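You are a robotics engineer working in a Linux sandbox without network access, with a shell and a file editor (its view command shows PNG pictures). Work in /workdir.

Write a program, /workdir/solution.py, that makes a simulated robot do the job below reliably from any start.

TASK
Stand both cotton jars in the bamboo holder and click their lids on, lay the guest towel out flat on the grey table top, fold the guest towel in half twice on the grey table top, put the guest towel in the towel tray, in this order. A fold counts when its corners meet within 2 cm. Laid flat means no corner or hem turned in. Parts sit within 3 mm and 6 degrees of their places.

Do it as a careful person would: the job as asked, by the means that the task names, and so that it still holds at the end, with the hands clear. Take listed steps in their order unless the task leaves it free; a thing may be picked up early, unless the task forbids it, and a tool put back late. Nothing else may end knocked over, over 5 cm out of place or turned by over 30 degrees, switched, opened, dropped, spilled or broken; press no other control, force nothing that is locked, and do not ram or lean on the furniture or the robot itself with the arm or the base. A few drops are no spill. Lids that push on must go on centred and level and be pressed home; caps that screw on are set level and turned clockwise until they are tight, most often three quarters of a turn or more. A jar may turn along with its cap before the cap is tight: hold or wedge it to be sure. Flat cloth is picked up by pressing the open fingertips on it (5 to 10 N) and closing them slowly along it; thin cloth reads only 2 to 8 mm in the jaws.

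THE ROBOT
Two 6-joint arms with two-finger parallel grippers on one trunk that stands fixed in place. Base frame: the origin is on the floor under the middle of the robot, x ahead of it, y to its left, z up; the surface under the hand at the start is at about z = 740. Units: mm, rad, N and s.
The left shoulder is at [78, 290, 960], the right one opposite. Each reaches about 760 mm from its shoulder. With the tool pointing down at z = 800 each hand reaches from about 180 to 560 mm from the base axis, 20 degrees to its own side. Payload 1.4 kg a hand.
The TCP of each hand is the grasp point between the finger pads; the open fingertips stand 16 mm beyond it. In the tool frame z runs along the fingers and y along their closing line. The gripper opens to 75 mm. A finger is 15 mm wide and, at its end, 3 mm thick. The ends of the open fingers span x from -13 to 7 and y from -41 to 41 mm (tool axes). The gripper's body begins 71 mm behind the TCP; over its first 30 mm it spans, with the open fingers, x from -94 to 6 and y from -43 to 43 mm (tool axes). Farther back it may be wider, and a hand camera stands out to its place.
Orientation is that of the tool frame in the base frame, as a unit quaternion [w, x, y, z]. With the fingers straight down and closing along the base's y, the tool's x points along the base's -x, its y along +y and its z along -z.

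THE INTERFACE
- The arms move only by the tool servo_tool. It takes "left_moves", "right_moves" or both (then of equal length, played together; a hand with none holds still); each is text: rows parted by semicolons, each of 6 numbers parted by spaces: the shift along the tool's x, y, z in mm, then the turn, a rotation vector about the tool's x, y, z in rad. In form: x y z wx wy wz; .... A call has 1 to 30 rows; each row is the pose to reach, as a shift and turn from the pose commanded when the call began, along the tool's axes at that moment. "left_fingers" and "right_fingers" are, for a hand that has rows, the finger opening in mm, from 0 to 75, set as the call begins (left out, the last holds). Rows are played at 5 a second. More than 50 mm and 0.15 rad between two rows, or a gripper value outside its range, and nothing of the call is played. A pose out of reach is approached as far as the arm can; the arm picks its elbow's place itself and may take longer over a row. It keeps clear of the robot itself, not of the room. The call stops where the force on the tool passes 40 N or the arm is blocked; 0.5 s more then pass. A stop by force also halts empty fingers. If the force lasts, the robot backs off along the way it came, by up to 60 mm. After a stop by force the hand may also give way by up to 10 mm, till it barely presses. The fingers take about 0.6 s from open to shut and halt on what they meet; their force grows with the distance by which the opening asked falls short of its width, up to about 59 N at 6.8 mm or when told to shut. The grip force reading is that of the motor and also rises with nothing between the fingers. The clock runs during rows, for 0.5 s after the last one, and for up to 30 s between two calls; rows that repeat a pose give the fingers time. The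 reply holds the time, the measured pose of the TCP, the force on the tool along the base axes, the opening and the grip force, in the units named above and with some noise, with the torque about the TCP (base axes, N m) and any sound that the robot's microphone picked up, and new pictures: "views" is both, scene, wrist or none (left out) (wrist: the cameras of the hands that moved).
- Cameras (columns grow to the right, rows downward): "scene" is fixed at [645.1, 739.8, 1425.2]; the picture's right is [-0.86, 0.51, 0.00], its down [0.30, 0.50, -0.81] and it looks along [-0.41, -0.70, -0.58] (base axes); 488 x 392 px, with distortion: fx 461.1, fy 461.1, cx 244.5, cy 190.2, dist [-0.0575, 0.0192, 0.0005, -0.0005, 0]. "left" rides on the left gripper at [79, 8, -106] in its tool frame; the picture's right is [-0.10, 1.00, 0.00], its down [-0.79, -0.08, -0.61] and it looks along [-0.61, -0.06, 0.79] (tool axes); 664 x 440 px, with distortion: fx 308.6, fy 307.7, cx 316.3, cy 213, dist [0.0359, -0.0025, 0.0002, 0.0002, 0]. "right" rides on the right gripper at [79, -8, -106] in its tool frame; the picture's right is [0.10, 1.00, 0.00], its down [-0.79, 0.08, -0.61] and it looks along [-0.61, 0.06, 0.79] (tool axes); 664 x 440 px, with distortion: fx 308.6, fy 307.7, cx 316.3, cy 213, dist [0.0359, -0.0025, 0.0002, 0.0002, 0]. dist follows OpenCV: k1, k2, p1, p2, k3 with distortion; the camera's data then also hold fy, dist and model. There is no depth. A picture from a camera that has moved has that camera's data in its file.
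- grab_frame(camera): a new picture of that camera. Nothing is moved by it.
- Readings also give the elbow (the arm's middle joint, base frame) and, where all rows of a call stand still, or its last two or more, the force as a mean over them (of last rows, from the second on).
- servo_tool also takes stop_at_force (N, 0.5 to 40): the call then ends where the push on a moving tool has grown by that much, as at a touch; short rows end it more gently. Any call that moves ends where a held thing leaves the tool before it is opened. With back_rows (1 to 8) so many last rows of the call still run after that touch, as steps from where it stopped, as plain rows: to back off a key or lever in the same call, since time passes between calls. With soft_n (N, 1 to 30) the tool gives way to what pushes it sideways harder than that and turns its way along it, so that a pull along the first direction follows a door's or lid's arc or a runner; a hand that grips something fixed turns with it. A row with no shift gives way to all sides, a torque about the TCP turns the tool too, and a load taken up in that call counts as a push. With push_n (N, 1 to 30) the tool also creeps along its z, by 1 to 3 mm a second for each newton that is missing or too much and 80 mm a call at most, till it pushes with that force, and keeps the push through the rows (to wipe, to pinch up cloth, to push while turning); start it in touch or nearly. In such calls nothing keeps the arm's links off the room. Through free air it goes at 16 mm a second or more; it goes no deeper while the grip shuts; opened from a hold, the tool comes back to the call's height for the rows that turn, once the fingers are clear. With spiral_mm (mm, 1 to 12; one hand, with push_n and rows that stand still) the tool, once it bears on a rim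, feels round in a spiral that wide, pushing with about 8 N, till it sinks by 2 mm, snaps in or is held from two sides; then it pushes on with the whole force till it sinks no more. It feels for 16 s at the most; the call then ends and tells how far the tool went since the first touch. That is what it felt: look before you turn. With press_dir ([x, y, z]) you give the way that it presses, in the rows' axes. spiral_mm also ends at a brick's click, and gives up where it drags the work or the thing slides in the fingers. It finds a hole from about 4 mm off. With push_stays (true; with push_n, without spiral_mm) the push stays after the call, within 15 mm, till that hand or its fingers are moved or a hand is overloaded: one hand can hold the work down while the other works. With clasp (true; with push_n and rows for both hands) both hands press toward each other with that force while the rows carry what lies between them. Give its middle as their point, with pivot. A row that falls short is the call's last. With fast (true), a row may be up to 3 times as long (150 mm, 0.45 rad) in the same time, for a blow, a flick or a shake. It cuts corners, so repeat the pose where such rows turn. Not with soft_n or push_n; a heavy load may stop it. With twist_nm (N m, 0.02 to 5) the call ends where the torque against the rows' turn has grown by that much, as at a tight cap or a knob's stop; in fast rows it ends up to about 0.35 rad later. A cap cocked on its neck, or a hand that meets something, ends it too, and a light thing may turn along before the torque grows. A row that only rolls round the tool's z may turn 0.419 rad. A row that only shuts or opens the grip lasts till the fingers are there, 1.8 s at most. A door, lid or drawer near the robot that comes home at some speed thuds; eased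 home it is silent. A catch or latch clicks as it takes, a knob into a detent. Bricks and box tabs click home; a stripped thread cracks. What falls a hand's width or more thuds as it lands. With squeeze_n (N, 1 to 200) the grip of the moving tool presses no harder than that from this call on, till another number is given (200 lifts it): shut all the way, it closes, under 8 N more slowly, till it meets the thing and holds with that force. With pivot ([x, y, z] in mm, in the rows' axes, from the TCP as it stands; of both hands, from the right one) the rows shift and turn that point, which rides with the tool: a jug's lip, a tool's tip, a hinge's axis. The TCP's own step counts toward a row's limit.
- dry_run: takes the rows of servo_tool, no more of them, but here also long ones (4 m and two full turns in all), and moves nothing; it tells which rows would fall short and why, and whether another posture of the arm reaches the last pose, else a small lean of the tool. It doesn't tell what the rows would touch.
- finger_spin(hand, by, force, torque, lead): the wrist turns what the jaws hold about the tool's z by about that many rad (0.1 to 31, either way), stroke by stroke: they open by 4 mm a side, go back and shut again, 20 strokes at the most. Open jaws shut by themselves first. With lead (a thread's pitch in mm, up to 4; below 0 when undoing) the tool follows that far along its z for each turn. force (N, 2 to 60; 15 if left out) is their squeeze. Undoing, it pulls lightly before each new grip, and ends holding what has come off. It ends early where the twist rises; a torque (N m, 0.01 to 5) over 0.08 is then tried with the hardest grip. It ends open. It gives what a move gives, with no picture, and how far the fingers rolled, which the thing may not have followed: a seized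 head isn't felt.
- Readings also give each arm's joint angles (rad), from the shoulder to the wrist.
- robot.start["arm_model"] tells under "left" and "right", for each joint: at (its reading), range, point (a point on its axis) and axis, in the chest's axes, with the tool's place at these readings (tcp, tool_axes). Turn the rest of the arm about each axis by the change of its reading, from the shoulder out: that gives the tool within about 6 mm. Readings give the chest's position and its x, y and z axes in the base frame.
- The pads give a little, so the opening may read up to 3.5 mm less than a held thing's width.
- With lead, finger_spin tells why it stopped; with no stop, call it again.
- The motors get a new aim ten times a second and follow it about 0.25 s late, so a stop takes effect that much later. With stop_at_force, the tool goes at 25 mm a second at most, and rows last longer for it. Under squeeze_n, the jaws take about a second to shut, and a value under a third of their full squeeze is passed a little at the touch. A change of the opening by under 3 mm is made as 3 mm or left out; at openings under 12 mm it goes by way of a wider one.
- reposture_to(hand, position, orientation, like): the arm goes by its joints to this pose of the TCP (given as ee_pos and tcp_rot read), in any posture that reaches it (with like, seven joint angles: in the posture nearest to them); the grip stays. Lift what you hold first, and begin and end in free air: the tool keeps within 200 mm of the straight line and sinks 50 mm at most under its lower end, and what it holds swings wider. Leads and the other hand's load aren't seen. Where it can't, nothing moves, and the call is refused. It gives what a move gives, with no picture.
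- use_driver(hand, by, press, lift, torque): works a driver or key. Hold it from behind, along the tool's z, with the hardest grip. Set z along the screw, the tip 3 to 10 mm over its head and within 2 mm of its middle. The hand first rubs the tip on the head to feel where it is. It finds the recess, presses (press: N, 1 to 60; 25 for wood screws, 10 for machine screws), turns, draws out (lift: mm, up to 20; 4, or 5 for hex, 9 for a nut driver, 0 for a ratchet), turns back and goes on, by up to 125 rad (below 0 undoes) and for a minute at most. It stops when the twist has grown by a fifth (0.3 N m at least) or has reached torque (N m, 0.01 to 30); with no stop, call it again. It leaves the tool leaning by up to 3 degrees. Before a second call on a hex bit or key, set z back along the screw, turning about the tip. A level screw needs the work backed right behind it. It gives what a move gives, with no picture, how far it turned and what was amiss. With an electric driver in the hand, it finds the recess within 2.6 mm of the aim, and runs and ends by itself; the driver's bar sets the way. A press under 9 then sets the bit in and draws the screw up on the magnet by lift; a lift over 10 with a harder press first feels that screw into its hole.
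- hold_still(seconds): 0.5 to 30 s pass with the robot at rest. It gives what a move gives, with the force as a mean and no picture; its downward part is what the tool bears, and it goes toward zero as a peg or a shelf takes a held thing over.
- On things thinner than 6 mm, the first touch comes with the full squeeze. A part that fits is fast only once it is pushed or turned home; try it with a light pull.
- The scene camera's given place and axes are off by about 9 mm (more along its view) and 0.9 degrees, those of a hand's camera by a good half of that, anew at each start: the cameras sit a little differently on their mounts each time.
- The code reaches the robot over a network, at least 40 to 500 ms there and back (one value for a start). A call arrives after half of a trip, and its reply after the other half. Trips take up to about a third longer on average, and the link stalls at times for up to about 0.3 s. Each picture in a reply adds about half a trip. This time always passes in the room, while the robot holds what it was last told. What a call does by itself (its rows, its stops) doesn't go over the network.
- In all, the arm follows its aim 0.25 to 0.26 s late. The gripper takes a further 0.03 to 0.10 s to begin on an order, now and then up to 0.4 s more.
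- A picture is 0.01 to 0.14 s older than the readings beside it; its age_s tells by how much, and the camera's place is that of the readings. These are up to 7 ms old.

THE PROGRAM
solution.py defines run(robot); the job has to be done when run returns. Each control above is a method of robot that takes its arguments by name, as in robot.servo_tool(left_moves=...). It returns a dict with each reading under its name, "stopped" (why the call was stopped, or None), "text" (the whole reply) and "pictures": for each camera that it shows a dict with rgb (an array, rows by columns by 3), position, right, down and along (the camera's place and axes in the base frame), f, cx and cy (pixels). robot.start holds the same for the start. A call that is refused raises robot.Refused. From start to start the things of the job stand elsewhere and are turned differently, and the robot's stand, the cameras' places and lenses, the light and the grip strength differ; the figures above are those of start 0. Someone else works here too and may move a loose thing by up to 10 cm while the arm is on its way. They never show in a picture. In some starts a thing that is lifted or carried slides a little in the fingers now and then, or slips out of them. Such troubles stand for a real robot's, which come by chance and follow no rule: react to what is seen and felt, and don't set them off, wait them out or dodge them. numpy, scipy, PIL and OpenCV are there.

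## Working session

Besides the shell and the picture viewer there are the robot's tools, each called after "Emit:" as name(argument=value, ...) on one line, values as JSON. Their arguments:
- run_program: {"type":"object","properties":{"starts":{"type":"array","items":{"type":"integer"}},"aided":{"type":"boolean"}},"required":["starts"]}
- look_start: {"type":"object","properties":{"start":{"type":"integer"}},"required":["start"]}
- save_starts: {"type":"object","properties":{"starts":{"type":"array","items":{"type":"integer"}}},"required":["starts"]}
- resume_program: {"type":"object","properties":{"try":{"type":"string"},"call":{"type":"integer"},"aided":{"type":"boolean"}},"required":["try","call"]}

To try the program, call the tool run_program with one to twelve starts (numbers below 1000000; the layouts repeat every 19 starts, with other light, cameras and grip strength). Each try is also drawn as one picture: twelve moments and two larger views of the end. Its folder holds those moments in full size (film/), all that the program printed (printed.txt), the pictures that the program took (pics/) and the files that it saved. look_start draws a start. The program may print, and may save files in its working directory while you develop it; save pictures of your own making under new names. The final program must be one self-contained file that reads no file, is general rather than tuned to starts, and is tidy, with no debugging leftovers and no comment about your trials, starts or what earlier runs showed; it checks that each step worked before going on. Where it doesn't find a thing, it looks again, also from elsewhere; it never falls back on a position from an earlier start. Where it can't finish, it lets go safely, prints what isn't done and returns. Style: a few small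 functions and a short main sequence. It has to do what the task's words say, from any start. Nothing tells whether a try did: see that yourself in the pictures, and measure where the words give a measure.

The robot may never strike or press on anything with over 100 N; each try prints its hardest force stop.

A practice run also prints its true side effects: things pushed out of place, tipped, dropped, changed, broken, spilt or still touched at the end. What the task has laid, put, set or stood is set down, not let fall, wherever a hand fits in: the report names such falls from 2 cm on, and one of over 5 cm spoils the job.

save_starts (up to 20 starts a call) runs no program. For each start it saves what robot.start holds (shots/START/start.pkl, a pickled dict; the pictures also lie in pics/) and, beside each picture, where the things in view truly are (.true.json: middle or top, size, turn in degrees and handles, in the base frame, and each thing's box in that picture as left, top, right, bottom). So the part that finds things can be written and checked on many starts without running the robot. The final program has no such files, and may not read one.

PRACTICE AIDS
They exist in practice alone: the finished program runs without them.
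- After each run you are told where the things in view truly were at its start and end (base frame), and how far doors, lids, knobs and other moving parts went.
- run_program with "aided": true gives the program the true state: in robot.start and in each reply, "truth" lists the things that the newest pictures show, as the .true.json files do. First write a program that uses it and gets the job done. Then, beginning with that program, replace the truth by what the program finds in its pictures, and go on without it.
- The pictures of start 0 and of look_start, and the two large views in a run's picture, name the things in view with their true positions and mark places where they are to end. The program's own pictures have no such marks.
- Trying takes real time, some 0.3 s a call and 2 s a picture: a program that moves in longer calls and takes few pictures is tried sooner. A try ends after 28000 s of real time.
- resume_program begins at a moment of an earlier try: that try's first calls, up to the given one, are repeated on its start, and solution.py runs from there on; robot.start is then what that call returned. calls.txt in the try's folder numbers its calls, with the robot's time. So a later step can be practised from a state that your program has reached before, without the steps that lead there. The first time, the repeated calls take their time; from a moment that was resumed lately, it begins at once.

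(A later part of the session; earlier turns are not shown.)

View /workdir/tmp/v.png

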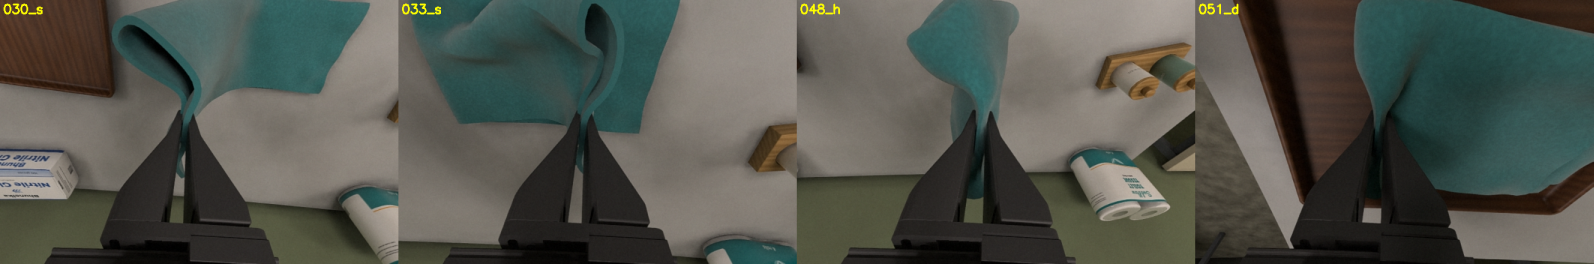

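```bash
cd /workdir; wc -l src/*; cat src/p1_*.py src/p2_*.py
```

```text
  247 src/p1_geometry.py
   87 src/p2_motion.py
  300 src/p3_vision.py
  308 src/p4_scene.py
  342 src/p5_jars.py
  633 src/p6_towel.py
 1917 total
"""Stand two cotton jars in their holder and lid them; flatten, fold and put away a guest towel.

The arms' readings are centimetres and degrees off, so the program first looks round with the hand
cameras and fits the arms' errors together with the places of the things. All poses after that are
true ones: 4 x 4 matrices in the base frame, in millimetres.
"""
import copy
import itertools
from collections import namedtuple
from functools import cached_property
from operator import itemgetter

import cv2
import numpy as np
from scipy.ndimage import gaussian_filter1d, map_coordinates, maximum_filter1d
from scipy.spatial.transform import Rotation

TABLE = 740.0
UP = np.array([0.0, 0.0, 1.0])
by_first = itemgetter(0)


class Failed(Exception):
    """A step could not be done."""


# ---------------------------------------------------------------- geometry

def turn(vector):
    return cv2.Rodrigues(np.asarray(vector, float))[0]


def turn_of(rotation):
    sine = (rotation - rotation.T)[[2, 0, 1], [1, 2, 0]] / 2
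    if np.trace(rotation) < 0:
        return Rotation.from_matrix(rotation).as_rotvec()
    return sine / np.sinc(np.arctan2(length(sine), (np.trace(rotation) - 1) / 2) / np.pi)


def about_y(angle):
    return turn([0, angle, 0])


def about_z(angle):
    return turn([0, 0, angle])


def frame(place=(0, 0, 0), rotation=None):
    pose = np.eye(4)
    pose[:3, 3] = place
    if rotation is not None:
        pose[:3, :3] = rotation
    return pose


def nudge(twist):
    return frame(twist[:3], turn(twist[3:]))


def twist_of(pose):
    return np.r_[pose[:3, 3], turn_of(pose[:3, :3])]


def inverse(pose):
    return frame(-pose[:3, 3] @ pose[:3, :3], pose[:3, :3].T)


def carry(pose, points):
    return np.asarray(points, float) @ pose[:3, :3].T + pose[:3, 3]


def shifted(pose, shift):
    return frame(shift) @ pose


def raised(pose, z):
    return shifted(pose, UP * max(0, z - pose[2, 3]))


def between(first, last, share):
    swing = turn(share * turn_of(first[:3, :3].T @ last[:3, :3]))
    return frame(first[:3, 3] + share * (last[:3, 3] - first[:3, 3]), first[:3, :3] @ swing)


def length(vector):
    return np.sqrt(np.einsum("...i,...i", vector, vector))


def unit(vector):
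    return vector / (length(vector)[..., None] + 1e-12)


def heading(vector):
    return np.arctan2(vector[1], vector[0])


def toward(angle):
    return np.array([np.cos(angle), np.sin(angle)])


def left_of(vector):
    return np.stack([-vector[..., 1], vector[..., 0]], -1)


def at_height(place, z):
    return np.array([place[0], place[1], z])


def off_segment(points, first, last):
    share = np.clip((points - first) @ (last - first) / (length(last - first) ** 2 + 1e-9), 0, 1)
    return length(points - first - share[..., None] * (last - first))


# ---------------------------------------------------------------- the arms' geometry

DOWN = np.diag([-1.0, 1.0, -1.0])
LOWEST = np.array([-2.583, -1.536, 0.5, -1.536, 0.035, -2.059])
HIGHEST = np.array([3.019, 2.059, 3.054, 1.536, 3.107, 2.059])
UPPER_ARM, FOREARM, WRIST_DROP = 264.0, np.array([245.0, 0, 60]), 74.0
WRIST_TO_TCP = np.array([44.0, 0, 166.3])
# The arm's errors: six joint offsets, the shift and lean of its foot, the give of four joints.
USUAL_ERRORS = np.r_[np.zeros(10), -0.012, 0, 1e-3, 1.8e-3, 5.5e-3, 0.03]
ERROR_SPREAD = np.r_[0.02, 0.02, 0.02, 0.06, 0.04, 0.06, 12, 7, 6, 0.004, 0.008, 0.002, 5e-4, 1e-3, 2e-3, 0.016]
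STIFFNESS = np.array([420.0, 420.0, 280.0, 24.0, 24.0, 24.0])
CAMERA_MOUNT = {"left": frame([79.5, 7.9, -105.7], turn([-0.496, -0.548, 1.602])),
                "right": frame([79.5, -7.9, -105.7], turn([-0.533, -0.484, 1.416]))}


def aimed(bearing, tilt=0.0, spin=0.0):
    """The tool pointing down, leaned out along a bearing by tilt and rolled about its axis by spin."""
    return about_z(bearing) @ about_y(-tilt) @ about_z(spin) @ DOWN


class Arm:
    """One arm: its chain of joints, its fitted errors and its camera's mount."""

    def __init__(self, name):
        self.name = name
        self.side = 1.0 if name == "left" else -1.0
        self.foot = np.array([60.0, 300.0 * self.side, 960.0])
        self.errors = USUAL_ERRORS.copy()
        self.mount = CAMERA_MOUNT[name]
        self.white = self.reading = self.joints = self.opening = self.force = self.held = self.order = None
        self.calls = 0

    def chain(self, joints):
        """The tool's pose and the places of shoulder, elbow and the two wrist joints, as built."""
        rotation = about_z(-self.side * joints[0])
        places = [self.foot + rotation[:, 0] * 20]
        links = (UP * UPPER_ARM, FOREARM, -UP * WRIST_DROP)
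        for angle, link in zip(joints[1:4] - [0, np.pi / 2, np.pi / 2], links):
            rotation = rotation @ about_y(angle)
            places.append(places[-1] + rotation @ link)
        rotation = rotation @ turn([self.side * (joints[4] - np.pi / 2), 0, 0])
        rotation = rotation @ about_z(self.side * joints[5]) @ DOWN
        return frame(places[-1] + rotation @ WRIST_TO_TCP, rotation), np.array(places)

    def solve(self, pose):
        """The joint angles of a pose as built; one out of reach gives a straight elbow."""
        wrist = carry(pose, -WRIST_TO_TCP) - self.foot
        bearing = heading(wrist)
        m = about_z(-bearing) @ pose[:3, :3] @ DOWN
        pitch, sway = np.arctan2(m[0, 2], m[2, 2]), np.arcsin(np.clip(-m[1, 2], -1, 1))
        out = length(wrist[:2]) - 20 + WRIST_DROP * np.sin(pitch)
        up = wrist[2] + WRIST_DROP * np.cos(pitch)
        fore = length(FOREARM)
        bend = np.arccos(np.clip((out**2 + up**2 - UPPER_ARM**2 - fore**2) / (2 * UPPER_ARM * fore), -1, 1))
        shoulder = np.arctan2(out, up) - np.arctan2(fore * np.sin(bend), UPPER_ARM + fore * np.cos(bend))
        elbow = bend + np.arctan2(FOREARM[2], FOREARM[0])
        return np.array([-self.side * bearing, shoulder, elbow, pitch + np.pi - shoulder - elbow,
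                         np.pi / 2 + self.side * sway, self.side * np.arctan2(m[1, 0], m[1, 1])])

    def load(self, joints):
        """The torque of the arm's own weight on its second to fifth joint, in N m."""
        tool, places = self.chain(joints)
        middles = np.vstack([(places[:3] + places[1:]) / 2, places[3] + tool[:3, :3] @ [5, 0, 57]])
        weights = np.array([12.8, 9.8, 4.4, 11.3]) / 1000
        moments = np.array([weights[k:] @ (middles[k:, :2] - places[k, :2]) for k in range(4)])
        out = toward(-self.side * joints[0])
        return np.r_[moments[:3] @ out, self.side * np.cos(joints[1:4].sum()) * moments[3] @ left_of(out)]

    def truly(self, joints, errors=None, load=None):
        """Where the tool truly is when the motors read these angles."""
        errors = self.errors if errors is None else errors
        give = np.r_[0, errors[12:] * (self.load(joints) if load is None else load), 0]
        stand = frame(self.foot) @ nudge(errors[6:12]) @ frame(-self.foot)
        return stand @ self.chain(joints + errors[:6] + give)[0]

    def to_joints(self, pose):
        """The motor angles that put the tool truly at a pose."""
        stand = frame(self.foot) @ nudge(self.errors[6:12]) @ frame(-self.foot)
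        joints = self.solve(inverse(stand) @ pose) - self.errors[:6]
        return joints - np.r_[0, self.errors[12:] * self.load(joints), 0]

    def slack(self, pose):
        """How far, in rad, the joints stay from their ends, and the elbow from straight; below zero: out of reach."""
        joints = self.to_joints(pose)
        return min(((joints - LOWEST) * [1, 1, 0.5, 1, 1, 1]).min(), (HIGHEST - joints).min())

    def pressing(self, pose, force):
        """The pose to aim at so that the soft joints push straight down with a force, the tool resting at a pose."""
        joints = self.to_joints(pose)
        levers = self.chain(joints)[0][2, 3] - np.array([self.chain(joints + step)[0][2, 3] for step in np.eye(6) / 1000])
        return self.truly(joints + force * levers / STIFFNESS)

    def swing(self, first, last):
        """Poses from one to another with the joints turning evenly, no lower than a straight line."""
        start, end = self.to_joints(first), self.to_joints(last)
        count = rows_between(first, last, ROW_SHIFT)
        path = [self.truly(start + (end - start) * (k + 1) / count) for k in range(count)]
        heights = np.linspace(first[2, 3], last[2, 3], count + 1)[1:]
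        return [raised(pose, z) for pose, z in zip(path[:-1], heights)] + [last]

    def bearing(self, place):
        return heading(np.asarray(place)[:2] - self.foot[:2])

    def distance(self, place):
        return length(np.asarray(place)[:2] - self.foot[:2])

    def polar(self, inward, distance, z, tilt=0.0, spin=0.0):
        """A pose by its bearing toward the robot's middle and its distance from the arm's foot."""
        bearing = -self.side * inward
        place = at_height(self.foot[:2] + distance * toward(bearing), z)
        return frame(place, aimed(bearing, tilt, -self.side * spin))

    def body(self, pose=None):
        """Points along the arm and its hand, at a pose or as they stand."""
        tool, places = self.chain(self.joints if pose is None else self.to_joints(pose))
        line = np.vstack([places, carry(tool, [[-44, 0, -100], [0, 0, -30], [0, 0, -100], [79, 0, -106]])])
        return np.linspace(line[:-1], line[1:], 6).reshape(-1, 3)

    @property
    def pose(self):
        return self.truly(self.joints)

    @property
    def place(self):
        return self.pose[:3, 3]

    @property
    def aim(self):
        """The pose that the arm was last told to take."""
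        return self.truly(self.solve(self.order))

    def built(self, pose):
        """What the arm reads when it truly is at a pose."""
        return self.chain(self.to_joints(pose))[0]


# ---------------------------------------------------------------- moving

ROW_SHIFT, ROW_TURN = 45.0, 0.13


def rows_between(first, last, step):
    shift = length(last[:3, 3] - first[:3, 3])
    swing = length(turn_of(first[:3, :3].T @ last[:3, :3]))
    return int(np.ceil(max(1, shift / step, swing / ROW_TURN)))


class Rig:
    """The robot, commanded in true poses."""

    def __init__(self, robot):
        self.robot, self.heard, self.stopped = robot, "", False
        self.arms = (Arm("left"), Arm("right"))
        self.note(robot.start)
        for arm in self.arms:
            arm.order = arm.reading

    def other(self, arm):
        return self.arms[arm is self.arms[0]]

    def note(self, reply):
        self.reply = reply
        self.heard += str(reply.get("heard", ""))
        for arm in self.arms:
            w, x, y, z = reply[arm.name + "_tcp_rot"]
            arm.reading = frame(reply[arm.name + "_ee_pos"], Rotation.from_quat([x, y, z, w]).as_matrix())
            arm.joints = arm.solve(arm.reading)
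            arm.opening = reply[arm.name + "_opening"]
            arm.force = np.array(reply[arm.name + "_ft_force"])

    def send(self, rows, fingers=None, touching=False, **options):
        """Play {arm: [pose from the last order, ...]} in one call; tell whether it stopped early."""
        for arm, poses in rows.items():
            options[arm.name + "_moves"] = "; ".join(" ".join("%.4f" % v for v in twist_of(p)) for p in poses)
            if fingers is not None:
                options[arm.name + "_fingers"] = fingers
        self.note(self.robot.servo_tool(**options))
        self.stopped = bool(self.reply["stopped"]) or any("out of reach" in key for key in self.reply)
        for arm, poses in rows.items():
            # The standing order is not told: after a stop or a push it is the reading, and near it in free air.
            arm.calls = 1 if self.stopped or "push_n" in options else min(arm.calls + 1, 6)
            arm.order = between(arm.reading, arm.order @ poses[-1], 1 if touching and arm.calls > 1 else 1 - 1 / arm.calls)
        return self.stopped

    def play(self, steps, views=None, **options):
        """Play {arm: [pose, ...]}, a row for each pose."""
        count = len(next(iter(steps.values())))
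        for begin in range(0, count, 30):
            if views and begin + 30 >= count:
                options["views"] = views
            if self.send({arm: [inverse(arm.order) @ arm.built(pose) for pose in poses[begin:begin + 30]]
                          for arm, poses in steps.items()}, **options):
                break
        return self.stopped

    def move(self, ways, step=ROW_SHIFT, rest=0, **options):
        """Move in straight lines through {arm: [pose, ...]}, both arms in time, and rest so many rows."""
        steps = {arm: [arm.aim] for arm in ways}
        for index in range(max(len(way) for way in ways.values())):
            goals = {arm: way[min(index, len(way) - 1)] for arm, way in ways.items()}
            count = max(rows_between(steps[arm][-1], goal, step) for arm, goal in goals.items())
            for arm, goal in goals.items():
                steps[arm] += [between(steps[arm][-1], goal, (k + 1) / count) for k in range(count)]
        return self.play({arm: poses[1:] + poses[-1:] * rest for arm, poses in steps.items()}, **options)

    def stay(self, arms, rows, **options):
        return self.send({arm: [np.eye(4)] * rows for arm in arms}, **options)

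    def press(self, arm, force):
        """Push straight down from where the tool rests, slowly up to a force, and ease off again."""
        shares = np.r_[np.linspace(0.1, 1, 10), 1, 1, 0.7, 0.4, 0.15, 0]
        return self.play({arm: [arm.pressing(arm.pose, force * share) for share in shares]})

    def views(self, *arms):
        """Pictures from some hands, once they have come to rest."""
        for _ in range(4):
            before = [arm.place for arm in arms]
            self.stay(arms, 1, views="wrist")
            if max(length(arm.place - place) for arm, place in zip(arms, before)) < 2.5:
                break
        return [View(arm, self.reply["pictures"][arm.name], self.other(arm).body()) for arm in arms]
```

```bash
cd /workdir; sed -n 1,420p src/p6_*.py
```

```text
# ---------------------------------------------------------------- seeing the towel

LONG, SHORT = 412.0, 290.0
Corner = namedtuple("Corner", "flaw place inward")


def line_through(points):
    """The middle and direction of some points, and how far they stray from that line."""
    middle = points.mean(0)
    _, spread, axes = np.linalg.svd(points - middle, full_matrices=False)
    return middle, axes[0] * np.sign(axes[0] @ (points[-1] - points[0])), spread[1] / np.sqrt(len(points))


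def crossing(point, direction, other, other_direction):
    return point + direction * ((other - point) @ left_of(other_direction)) / (direction @ left_of(other_direction))


class Cloth:
    """The towel's outline, anticlockwise in steps of 2 mm, as some views show it at a height over the table."""

    def __init__(self, views, near, height=3):
        self.views, self.grid = views, Grid(near, 480, 2)
        votes = evidence(views, "teal", self.grid, TABLE + height)
        self.teal = cv2.morphologyEx((votes > 0).astype(np.uint8), cv2.MORPH_OPEN, np.ones((3, 3), np.uint8))
        rims = [rim[::-1, 0] * self.grid.cell + self.grid.places[0, 0]
                for rim in cv2.findContours(self.teal, cv2.RETR_EXTERNAL, cv2.CHAIN_APPROX_NONE)[0] if len(rim) > 40]
        if not rims:
            raise Failed("the towel is not to be seen")
        rim = max(rims, key=lambda rim: len(rim) - length(rim - near[:2]).min())
        rim = gaussian_filter1d(rim.astype(float), 1.2, axis=0, mode="wrap")
        run = np.r_[0, np.cumsum(length(np.roll(rim, -1, 0) - rim))]
        self.outline = np.stack([np.interp(np.arange(0, run[-1], 2), run[:-1], v, period=run[-1]) for v in rim.T], -1)
        self.middle = self.outline.mean(0)
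        self.share = cv2.contourArea(self.outline.astype(np.float32)) / (LONG * SHORT)
        self.hidden = self.grid.read(cv2.dilate((votes == 0).astype(np.float32), np.ones((9, 9))), self.outline) > 0

    @cached_property
    def corners(self):
        """The places where the outline turns between two straight legs, those most like a towel's corner first."""
        outline = self.outline
        before, after = (unit(sign * (np.roll(outline, -18 * sign, 0) - outline)) for sign in (-1, 1))
        bend = np.arctan2((left_of(before) * after).sum(1), (before * after).sum(1))
        corners = []
        for at in np.flatnonzero((bend == maximum_filter1d(bend, 25, mode="wrap")) & (bend > 0.7)):
            legs = [np.take(outline, at + steps, 0, mode="wrap") for steps in (np.arange(-30, -3), np.arange(4, 31))]
            (one, coming, stray), (other, going, stray_too) = (line_through(leg) for leg in legs)
            angle = np.arctan2(left_of(coming) @ going, coming @ going)
            if 0.6 < angle < 2.7 and not np.take(self.hidden, at + np.arange(-15, 16), mode="wrap").any():
                place = crossing(one, coming, other, going)
                flaw = 3 * abs(angle - np.pi / 2) + stray + stray_too + 0.25 * length(outline - place).min()
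                corners.append(Corner(flaw, place, unit(going - coming)))
        return sorted(corners, key=by_first)

    def corner_near(self, place, reach, flaw=np.inf):
        near = [corner for corner in self.corners if length(corner.place - place) < reach and corner.flaw < flaw]
        return min(near, key=lambda corner: length(corner.place - place), default=None)

    def box(self, away):
        """The corners of the tightest rectangle round the towel: far left, far right, near left, near right."""
        box = cv2.boxPoints(cv2.minAreaRect(self.outline.astype(np.float32))).astype(float)
        box = box[np.argsort(-box @ away)]
        return np.vstack([pair[np.argsort(-pair @ left_of(away))] for pair in (box[:2], box[2:])])

    @cached_property
    def creases(self):
        """How much darker each cell is than those round it, as along the edge of a layer that lies on another."""
        total, weight = 0.0, 1e-6
        for view in self.views:
            light, seen = view.from_above(view.layers["light"], self.grid, TABLE + 8)
            total, weight = total + (1 - light / (cv2.GaussianBlur(light, (0, 0), 3) + 0.01)) * seen**4, weight + seen**4
        return total / weight

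    def edge_shows(self, start, direction):
        """How plainly an edge, begun at a corner about along a direction, goes on over other cloth."""
        inner, best = cv2.erode(self.teal, np.ones((13, 13), np.uint8)), 0.0
        for angle in heading(direction) + np.linspace(-0.2, 0.2, 21):
            line = start + np.arange(40, 300, 2)[:, None] * toward(angle)
            line = line[self.grid.read(inner, line) > 0.5][:40]
            if len(line) > 20:
                best = max(best, np.median(self.grid.read(self.creases, line)))
        return best


def look_at(scene, places, distance):
    """Views of {arm: place}, at once where the arms leave each other room."""
    poses = {arm: scene.viewpoint(arm, at_height(place, TABLE), distance) for arm, place in places.items()}
    poses = {arm: pose for arm, pose in poses.items() if pose is not None}
    if len(poses) == 2 and apart(poses) > 15:
        return scene.look(poses, room=90, fingers=75)
    views = []
    for arm, pose in poses.items():
        other = scene.rig.other(arm)
        if not holds(other):
            scene.park(other)
        if apart({arm: pose, other: None}) > 0:
            views += scene.look({arm: pose}, room=90, fingers=75)
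    return views


def see_towel(scene, near, height=3):
    """Look at the towel with the free hands, from place to place, till all of its outline has been seen."""
    arms, tried = [arm for arm in scene.rig.arms if not holds(arm)], [near + 1000]
    aside = left_of(unit(near)) * 70 * (len(arms) - 1)
    views = look_at(scene, {arm: near + arm.side * aside for arm in arms}, 420)
    for _ in range(7):
        cloth = Cloth(views, near, height)
        hidden = cloth.outline[cloth.hidden]
        hidden = hidden[length(hidden[:, None] - tried).min(1, initial=99) > 70]
        if len(arms) == 1:
            hidden = hidden[length(hidden - scene.rig.other(arms[0]).place[:2]) > 230]
        if not len(hidden):
            break
        tried.append(hidden[(length(hidden[:, None] - hidden) < 120).sum(1).argmax()])
        place = tried[-1] + 20 * unit(tried[-1] - cloth.middle)
        views += look_at(scene, {min(arms, key=lambda arm: arm.distance(place)): place}, 400)
    SHOW(views, cloth)
    return cloth


# ---------------------------------------------------------------- gripping and carrying cloth

CLOTH_TILTS = np.radians([0, 6, 12, -8, 18, -16, 24, -24, 30, 36, 42, 47, 54, 60, 67, 75, 82, 90])
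PINCH_INSET, PINCH_OPENING = 45.0, 60
# To take so many layers by their edge: how far from it they are pinned, the openings, and the most roll.
BITES = {1: (20, [38, 0], 0.1), 2: (35, [52, 39, 26, 0], 0.3), 4: (45, [64, 0], 0.2)}
# A grip shuts in steps, each with its pose and opening. One on an edge has the hand's yaw and tilt, that edge's
# place and height, the way into the cloth, and the way and distance from the nearer corner.
Grip = namedtuple("Grip", "cost poses openings yaw tilt edge height inward aside", defaults=[None] * 8)
NO_GRIP = Grip(np.inf)


def fingertips(pose):
    return carry(pose, [-4.6 * np.tanh(10 * pose[2, 0]), 0, 16])


def tips_at(place, rotation):
    return frame(place - fingertips(frame(rotation=rotation)), rotation)


def holds(arm):
    return 1.2 < arm.opening < 25


def apart(poses):
    """How much room there is to spare between the two arms at {arm: pose, or None as it stands}."""
    one, other = (arm.body(pose) for arm, pose in poses.items())
    return length(one[:, None] - other).min() - 105


def possible(scene, arm, pose, opening=10):
    """Whether a pose is in reach and has room; the fingertips may be on the table or in the tray."""
    tray = scene.one("tray")
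    within = outside("tray", carry(inverse(tray.pose), fingertips(pose))) < -8 - opening / 2
    return arm.slack(pose) > 0.06 and scene.room(arm, shifted(pose, 12 * UP), opening, [tray] * int(within)) > 9


def carrying(scene, arm, place, grip=None):
    """The most upright pose with the shut fingertips at a place; an edge that they hold is kept level if it can be."""
    bearing = arm.bearing(place)
    spin = 0 if grip is None else grip.yaw - bearing

    def cost(lean):
        slant = 0 if grip is None else abs(np.sin(lean[0]) * np.cos(spin - lean[1]) - np.sin(grip.tilt))
        return abs(lean[0]) + abs(lean[1]) / 6 + 2 * slant

    leans = sorted(itertools.product(CLOTH_TILTS, (0, 0.5, -0.5, 1, -1, 1.5, -1.5)), key=cost)
    poses = (tips_at(place, aimed(bearing + swerve, tilt, spin - swerve)) for tilt, swerve in leans)
    return next((pose for pose in poses if possible(scene, arm, pose)), None)


def slant(grip, pose):
    """How far from level the edge is that a grip has taken, with the hand at a pose."""
    return np.inf if pose is None else abs(np.arcsin(pose[2, 0]) + grip.tilt)


def plan_pinch(scene, arm, place):
    """The easiest way to pinch up the top layer at a place."""
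    best = NO_GRIP
    for swerve in sorted(np.radians(np.arange(-75, 76, 15)), key=abs):
        if abs(swerve) >= best.cost:
            break
        poses = (tips_at(at_height(place, TABLE + 1), aimed(arm.bearing(place) + swerve, tilt)) for tilt in CLOTH_TILTS)
        pose = next((pose for pose in poses if possible(scene, arm, pose, PINCH_OPENING)), None)
        if pose is not None:
            cost = abs(swerve) + 2 * np.arccos(-pose[2, 2]) ** 2
            best = min(best, Grip(cost, [pose, pose], [PINCH_OPENING, 0]), key=by_first)
    return best


def plan_bite(scene, arm, corner, aside, inward, layers):
    """The ways to take cloth by its edge, beside a corner, most upright first.

    The inner finger pins the cloth, and the hand rolls so that the outer one sweeps along the table and under it.
    """
    (bite, openings, most), edge, rise = BITES[layers], corner + aside, 0.5 + 2.8 * layers
    pin = at_height(edge + bite * inward, TABLE - 1.5 + rise)
    widths = np.maximum(openings, 2.7 * layers)
    rolls = np.arcsin(np.minimum(rise / widths, most))
    sides = sorted((left_of(inward), -left_of(inward)), key=lambda side: -side @ toward(arm.bearing(edge)))
    for tilt, side in itertools.product(CLOTH_TILTS[:12], sides):
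        poses = (tips_at(pin - width / 2 * at_height(np.cos(roll) * inward, np.sin(roll)),
                         turn(at_height(-roll * left_of(inward), 0)) @ aimed(heading(side), tilt))
                 for width, roll in zip(widths, rolls))
        grip = Grip(abs(tilt), list(poses), openings, heading(side), tilt, edge, 3 * layers, inward, aside)
        if fits(scene, arm, grip):
            yield grip


def fits(scene, arm, grip):
    return all(possible(scene, arm, grip.poses[step], max(10, grip.openings[step])) for step in (0, -1))


def aim_again(view, grip):
    """A grip on an edge, moved to where a close view shows that edge and its corner."""
    cloth, inset = Cloth([view], grip.edge, grip.height), length(grip.aside)
    axes = np.array([unit(grip.aside), grip.inward])
    rim = (cloth.outline[~cloth.hidden] - grip.edge) @ axes.T
    near = rim[length(rim + [inset, 0]) < 50]
    side = 0.0
    if len(near) > 20:
        side = near[near[:, 1] < near[near.sum(1).argmin(), 1] + 15, 0].min() + inset
    edge = rim[(abs(rim[:, 0] - side) < 7) & (abs(rim[:, 1]) < 45), 1]
    shift = [side, np.median(edge) if len(edge) else 0] @ axes
    DBG("aim", view.arm.name, np.array([side, np.median(edge) if len(edge) else np.nan]), "corner", grip.edge + shift - grip.aside)
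    return grip._replace(poses=[shifted(pose, at_height(shift, 0)) for pose in grip.poses])


def grasp(scene, grips, force=9):
    """Press the open fingertips down at {arm: grip}, shut them and lift a little; tell whether all hold cloth."""
    rig, first, overs = scene.rig, next(iter(grips.values())), {}
    for arm, grip in grips.items():
        poses = [raised(backed(grip.poses[0], back), grip.poses[0][2, 3] + 90) for back in (90, 45, 0)]
        overs[arm] = next((pose for pose in poses if possible(scene, arm, pose, grip.openings[0])), poses[-1])
    scene.go(overs, room=80, fingers=first.openings[0])
    if first.edge is not None:
        grips = {view.arm: aim_again(view, grips[view.arm]) for view in rig.views(*grips)}
    rig.move({arm: [shifted(grip.poses[0], z * UP) for z in (25, 12, 6, 2)] for arm, grip in grips.items()}, 22, touching=True)
    rig.move({arm: [arm.pressing(shifted(arm.pose, -2 * UP), force)] for arm in grips}, step=6, touching=True)
    sunk = {arm: UP * (fingertips(arm.pose) - fingertips(grip.poses[0])) for arm, grip in grips.items()}
    if first.edge is not None: DBG("  pressed", *["%s %s" % (sunk[a][2:], a.force) for a, g in grips.items()])
    # A fingertip that is pressed on the table sticks there, so a long sweep is made with a light touch.
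    force = force if len(first.openings) == 2 else 7
    for step, opening in list(enumerate(first.openings))[1:]:
        ways = {arm: [arm.pressing(shifted(grip.poses[step], sunk[arm]), force)] for arm, grip in grips.items()}
        if rig.move(ways, 7, rest=0 if opening else 4, fingers=opening, squeeze_n=40, touching=True):
            DBG("JAM", step, rig.reply["stopped"][:70])
            rig.move(ways, rest=4, fingers=opening, touching=True)
        if first.edge is not None: DBG("  step", opening, *["%s %s" % (fingertips(a.pose) - fingertips(g.poses[step]), a.force) for a, g in grips.items()])
    rig.move({arm: [shifted(grip.poses[-1], 25 * UP)] for arm, grip in grips.items()}, step=12)
    DBG("lifted", *["%s tilt %.0f op %.1f" % (a.name, np.degrees(np.arccos(-g.poses[0][2, 2])), a.opening) for a, g in grips.items()], TRUE(*grips))
    return all(holds(arm) for arm in grips)


def bring(scene, ways, grips=None, step=30, **options):
    """Move the fingertips, with what they hold, in straight lines through {arm: [place, ...]}."""
    ways, poses = {arm: np.vstack([fingertips(arm.aim), way]) for arm, way in ways.items()}, {}
    pieces = int(max(length(np.diff(way, axis=0)).max() for way in ways.values()) / 110) + 1
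    for arm, way in ways.items():
        poses[arm] = [arm.aim]
        for place in np.linspace(way[:-1], way[1:], pieces + 1)[1:].swapaxes(0, 1).reshape(-1, 3):
            pose = carrying(scene, arm, place, grips and grips[arm])
            poses[arm].append(poses[arm][-1] if pose is None else pose)
            if pose is None: DBG("no pose", arm.name, place)
    if scene.rig.move({arm: way[1:] for arm, way in poses.items()}, step, **options):
        DBG("STOPPED", NEWS())
        scene.go({arm: way[-1] for arm, way in poses.items()}, step=step)


def release(scene, *arms, opening=30):
    scene.rig.stay(arms, 3, fingers=opening)
    scene.rig.move({arm: [shifted(arm.pose, 30 * UP), shifted(arm.pose, 75 * UP)] for arm in arms}, step=15)
    DBG("released", TRUE())


# ---------------------------------------------------------------- laying the towel out

Station = namedtuple("Station", "middle away")
GRIP_INSET = 13.0
# The hands' way when they lay the hanging towel down: how far from the station's middle, and how high.
LAY = np.array([(-215, 312), (-185, 278), (-70, 226), (20, 156), (90, 60), (124, 10)])


def station_points(station, across, deep):
    """A place by its distances to the left of the station's middle and away from the robot."""
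    return station.middle + np.multiply.outer(across, left_of(station.away)) + np.multiply.outer(deep, station.away)


def laying_way(station, arm, span):
    return np.c_[station_points(station, arm.side * span / 2, LAY[:, 0]), TABLE + LAY[:, 1]]


def plan_hem(scene, ends, goals, away):
    """Grips for both hands near the ends of a hem, by which it can be brought to {arm: places}, facing a way."""
    along, grips = unit(ends[1] - ends[0]), {}
    for arm, end in zip(scene.rig.arms, ends):
        for grip in itertools.islice(plan_bite(scene, arm, end, arm.side * GRIP_INSET * along, left_of(along), 1), 4):
            grips[arm] = grip._replace(yaw=grip.yaw + heading(away) - heading(grip.inward))
            if all(carrying(scene, arm, place, grips[arm]) is not None for place in goals[arm]):
                break
        else:
            return None
    return grips


def find_station(scene):
    """Where on the table the towel can lie flat, with every step of the work in reach."""
    middles, options = Grid((400, -100), 400, 15).places.reshape(-1, 1, 2), []
    across, deep = (v.ravel() for v in np.meshgrid(np.linspace(-1, 1, 11) * LONG / 2, np.linspace(-1, 1, 9) * SHORT / 2))
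    corners = np.array([1, -1, 1, -1]) * LONG / 2, np.array([1, 1, -1, -1]) * SHORT / 2
    feet = np.array([arm.foot[:2] for arm in scene.rig.arms * 2])
    for yaw in np.radians(np.arange(-60, 41, 10)):
        area, held = (station_points(Station(middles, toward(yaw)), *places) for places in ((across, deep), corners))
        free = [scene.inside_table(area).min(1) - 5]
        for thing, keep in ((scene.one("tray"), 10), (scene.one("holder"), 25)):
            free.append(outside(thing.kind, carry(inverse(thing.pose), np.insert(area, 2, 0, -1))).min(1) - keep)
        near = [np.maximum(held[..., 0] - 245, -held[..., 1] - 520).min(1), (640 - length(held - feet).max(1)) / 4]
        cost = np.log(np.exp(-np.clip(free + near, -200, 200) / 15).sum(0))
        options += [(cost[k], Station(middles[k, 0].astype(float), toward(yaw)))
                    for k in np.argsort(cost + 99 * (np.min(free, 0) < -6))[:12] if np.min(free, 0)[k] >= -6]
    for cost, station in sorted(options, key=by_first):
        flat = station_points(station, *corners)
        ways = {arm: laying_way(station, arm, LONG - 2 * GRIP_INSET)[[0, -1]] for arm in scene.rig.arms}
        if (all(plan_hem(scene, flat[2:] + off * station.away, ways, station.away) for off in (-10, 20))
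                and plan_folds(scene, flat)):
            DBG("station", -15 * cost, station.middle, np.degrees(heading(station.away)))
            return station
    raise Failed("there is no room on the table to lay the towel out")


def pinch_first(scene, choices):
    """Pinch the towel at the first of some {arm: place} that is in reach, pressing harder if it comes up empty."""
    for choice in choices:
        grips = {arm: plan_pinch(scene, arm, place) for arm, place in choice.items()}
        if max(grip.cost for grip in grips.values()) < np.inf:
            poses = {arm: grips[arm].poses[0] if arm in grips else None for arm in scene.rig.arms}
            scene.park(*[arm for arm in poses if arm not in grips and not holds(arm)])
            if apart(poses) < 0:
                continue
            for force in (9, 15):
                if grasp(scene, grips, force):
                    return True
                grips = {arm: grip for arm, grip in grips.items() if not holds(arm)}
            return False
    return False


def spot_on(corner):
    return corner.place + PINCH_INSET * corner.inward


def trail(scene, station, arm):
    """Lift the towel by what one hand holds, and draw it out across the station."""
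    end = station_points(station, arm.side * (LONG / 2 + 10), -40)
    starts = [station_points(station, -arm.side * across, -40) for across in range(280, -200, -20)]
    start = next(place for place in starts if scene.gap(at_height(place, TABLE)[None]) > 80
                 and carrying(scene, arm, at_height(place, TABLE + 490)) is not None)
    bring(scene, {arm: [at_height((arm.place[:2] + start) / 2, TABLE + 300), at_height(start, TABLE + 490)]}, rest=2)
    bring(scene, {arm: [at_height(end, TABLE + max(40, 490 - length(start - end)))]})
    DBG("trailed", arm.opening, TRUE(arm))


def span_of(arms):
    return length(fingertips(arms[0].pose) - fingertips(arms[1].pose))


def spread(scene, station):
    """Lift the towel by both hands, stretch it between them and lay it down; tell where they let go."""
    arms = scene.rig.arms
    span = max(span_of(arms) - 20, 220)
    bring(scene, {arm: laying_way(station, arm, span)[:1] for arm in arms})
    while span < 490 and span - span_of(arms) < 20 and all(holds(arm) for arm in arms):
        span += 35
        bring(scene, {arm: laying_way(station, arm, span)[:1] for arm in arms}, step=12)
    span = span_of(arms)
    DBG("taut", span, [a.opening for a in arms], TRUE(*arms))
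    bring(scene, {arm: laying_way(station, arm, span) for arm in arms})
    held = np.array([fingertips(arm.pose)[:2] for arm in arms])
    release(scene, *arms, opening=50)
    return held


def spread_from_heap(scene, station, cloth, first):
    """Hang the towel by one corner, take what then trails last, which is a corner too, and spread it by both."""
    def promise(corner):
        return corner.flaw if corner.flaw < 2.5 and not first else 15 - length(corner.place - cloth.middle) / 30

    spots = [spot_on(corner) for corner in sorted(cloth.corners, key=promise)] + [cloth.middle]
    if not pinch_first(scene, [{arm: place} for place in spots
                               for arm in sorted(scene.rig.arms, key=lambda arm: arm.distance(place))]):
        return None
    one, two = sorted(scene.rig.arms, key=holds, reverse=True)
    trail(scene, station, one)
    if not holds(one):
        return None
    cloth = see_towel(scene, station_points(station, two.side * 110, -40))
    corners = sorted(cloth.corners, key=lambda corner: corner.flaw - length(corner.place - one.place[:2]) / 12)
    return spread(scene, station) if pinch_first(scene, [{two: spot_on(corner)} for corner in corners]) else None


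def spread_from_peak(scene, station, cloth, held):
    """The towel lies doubled along its diagonal: spread it by the upper free corner and that one's far neighbour."""
    choices = []
    for peak in cloth.corners:
        other = held[length(held - peak.place).argmax()]
        if peak.flaw < 5 and off_segment(peak.place, *held) > 110:
            leg = max((about_z(angle)[:2, :2] @ peak.inward for angle in (-np.pi / 4, np.pi / 4)),
                      key=lambda leg: leg @ (other - peak.place))
            corner = cloth.corner_near(other, 75)
            places = sorted([spot_on(peak), other if corner is None else spot_on(corner)],
                            key=lambda place: -place @ left_of(station.away))
            DBG("peak", peak.place, peak.flaw, "shows %.3f" % cloth.edge_shows(peak.place, leg))
            choices.append((peak.flaw - 200 * cloth.edge_shows(peak.place, leg), dict(zip(scene.rig.arms, places))))
    return spread(scene, station) if pinch_first(scene, [choice for _, choice in sorted(choices, key=by_first)]) else None


def near_hem(cloth, station):
    """The ends of the towel's near side, if that is long and straight and the towel lies mostly open behind it."""
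    box = cloth.box(station.away)
```

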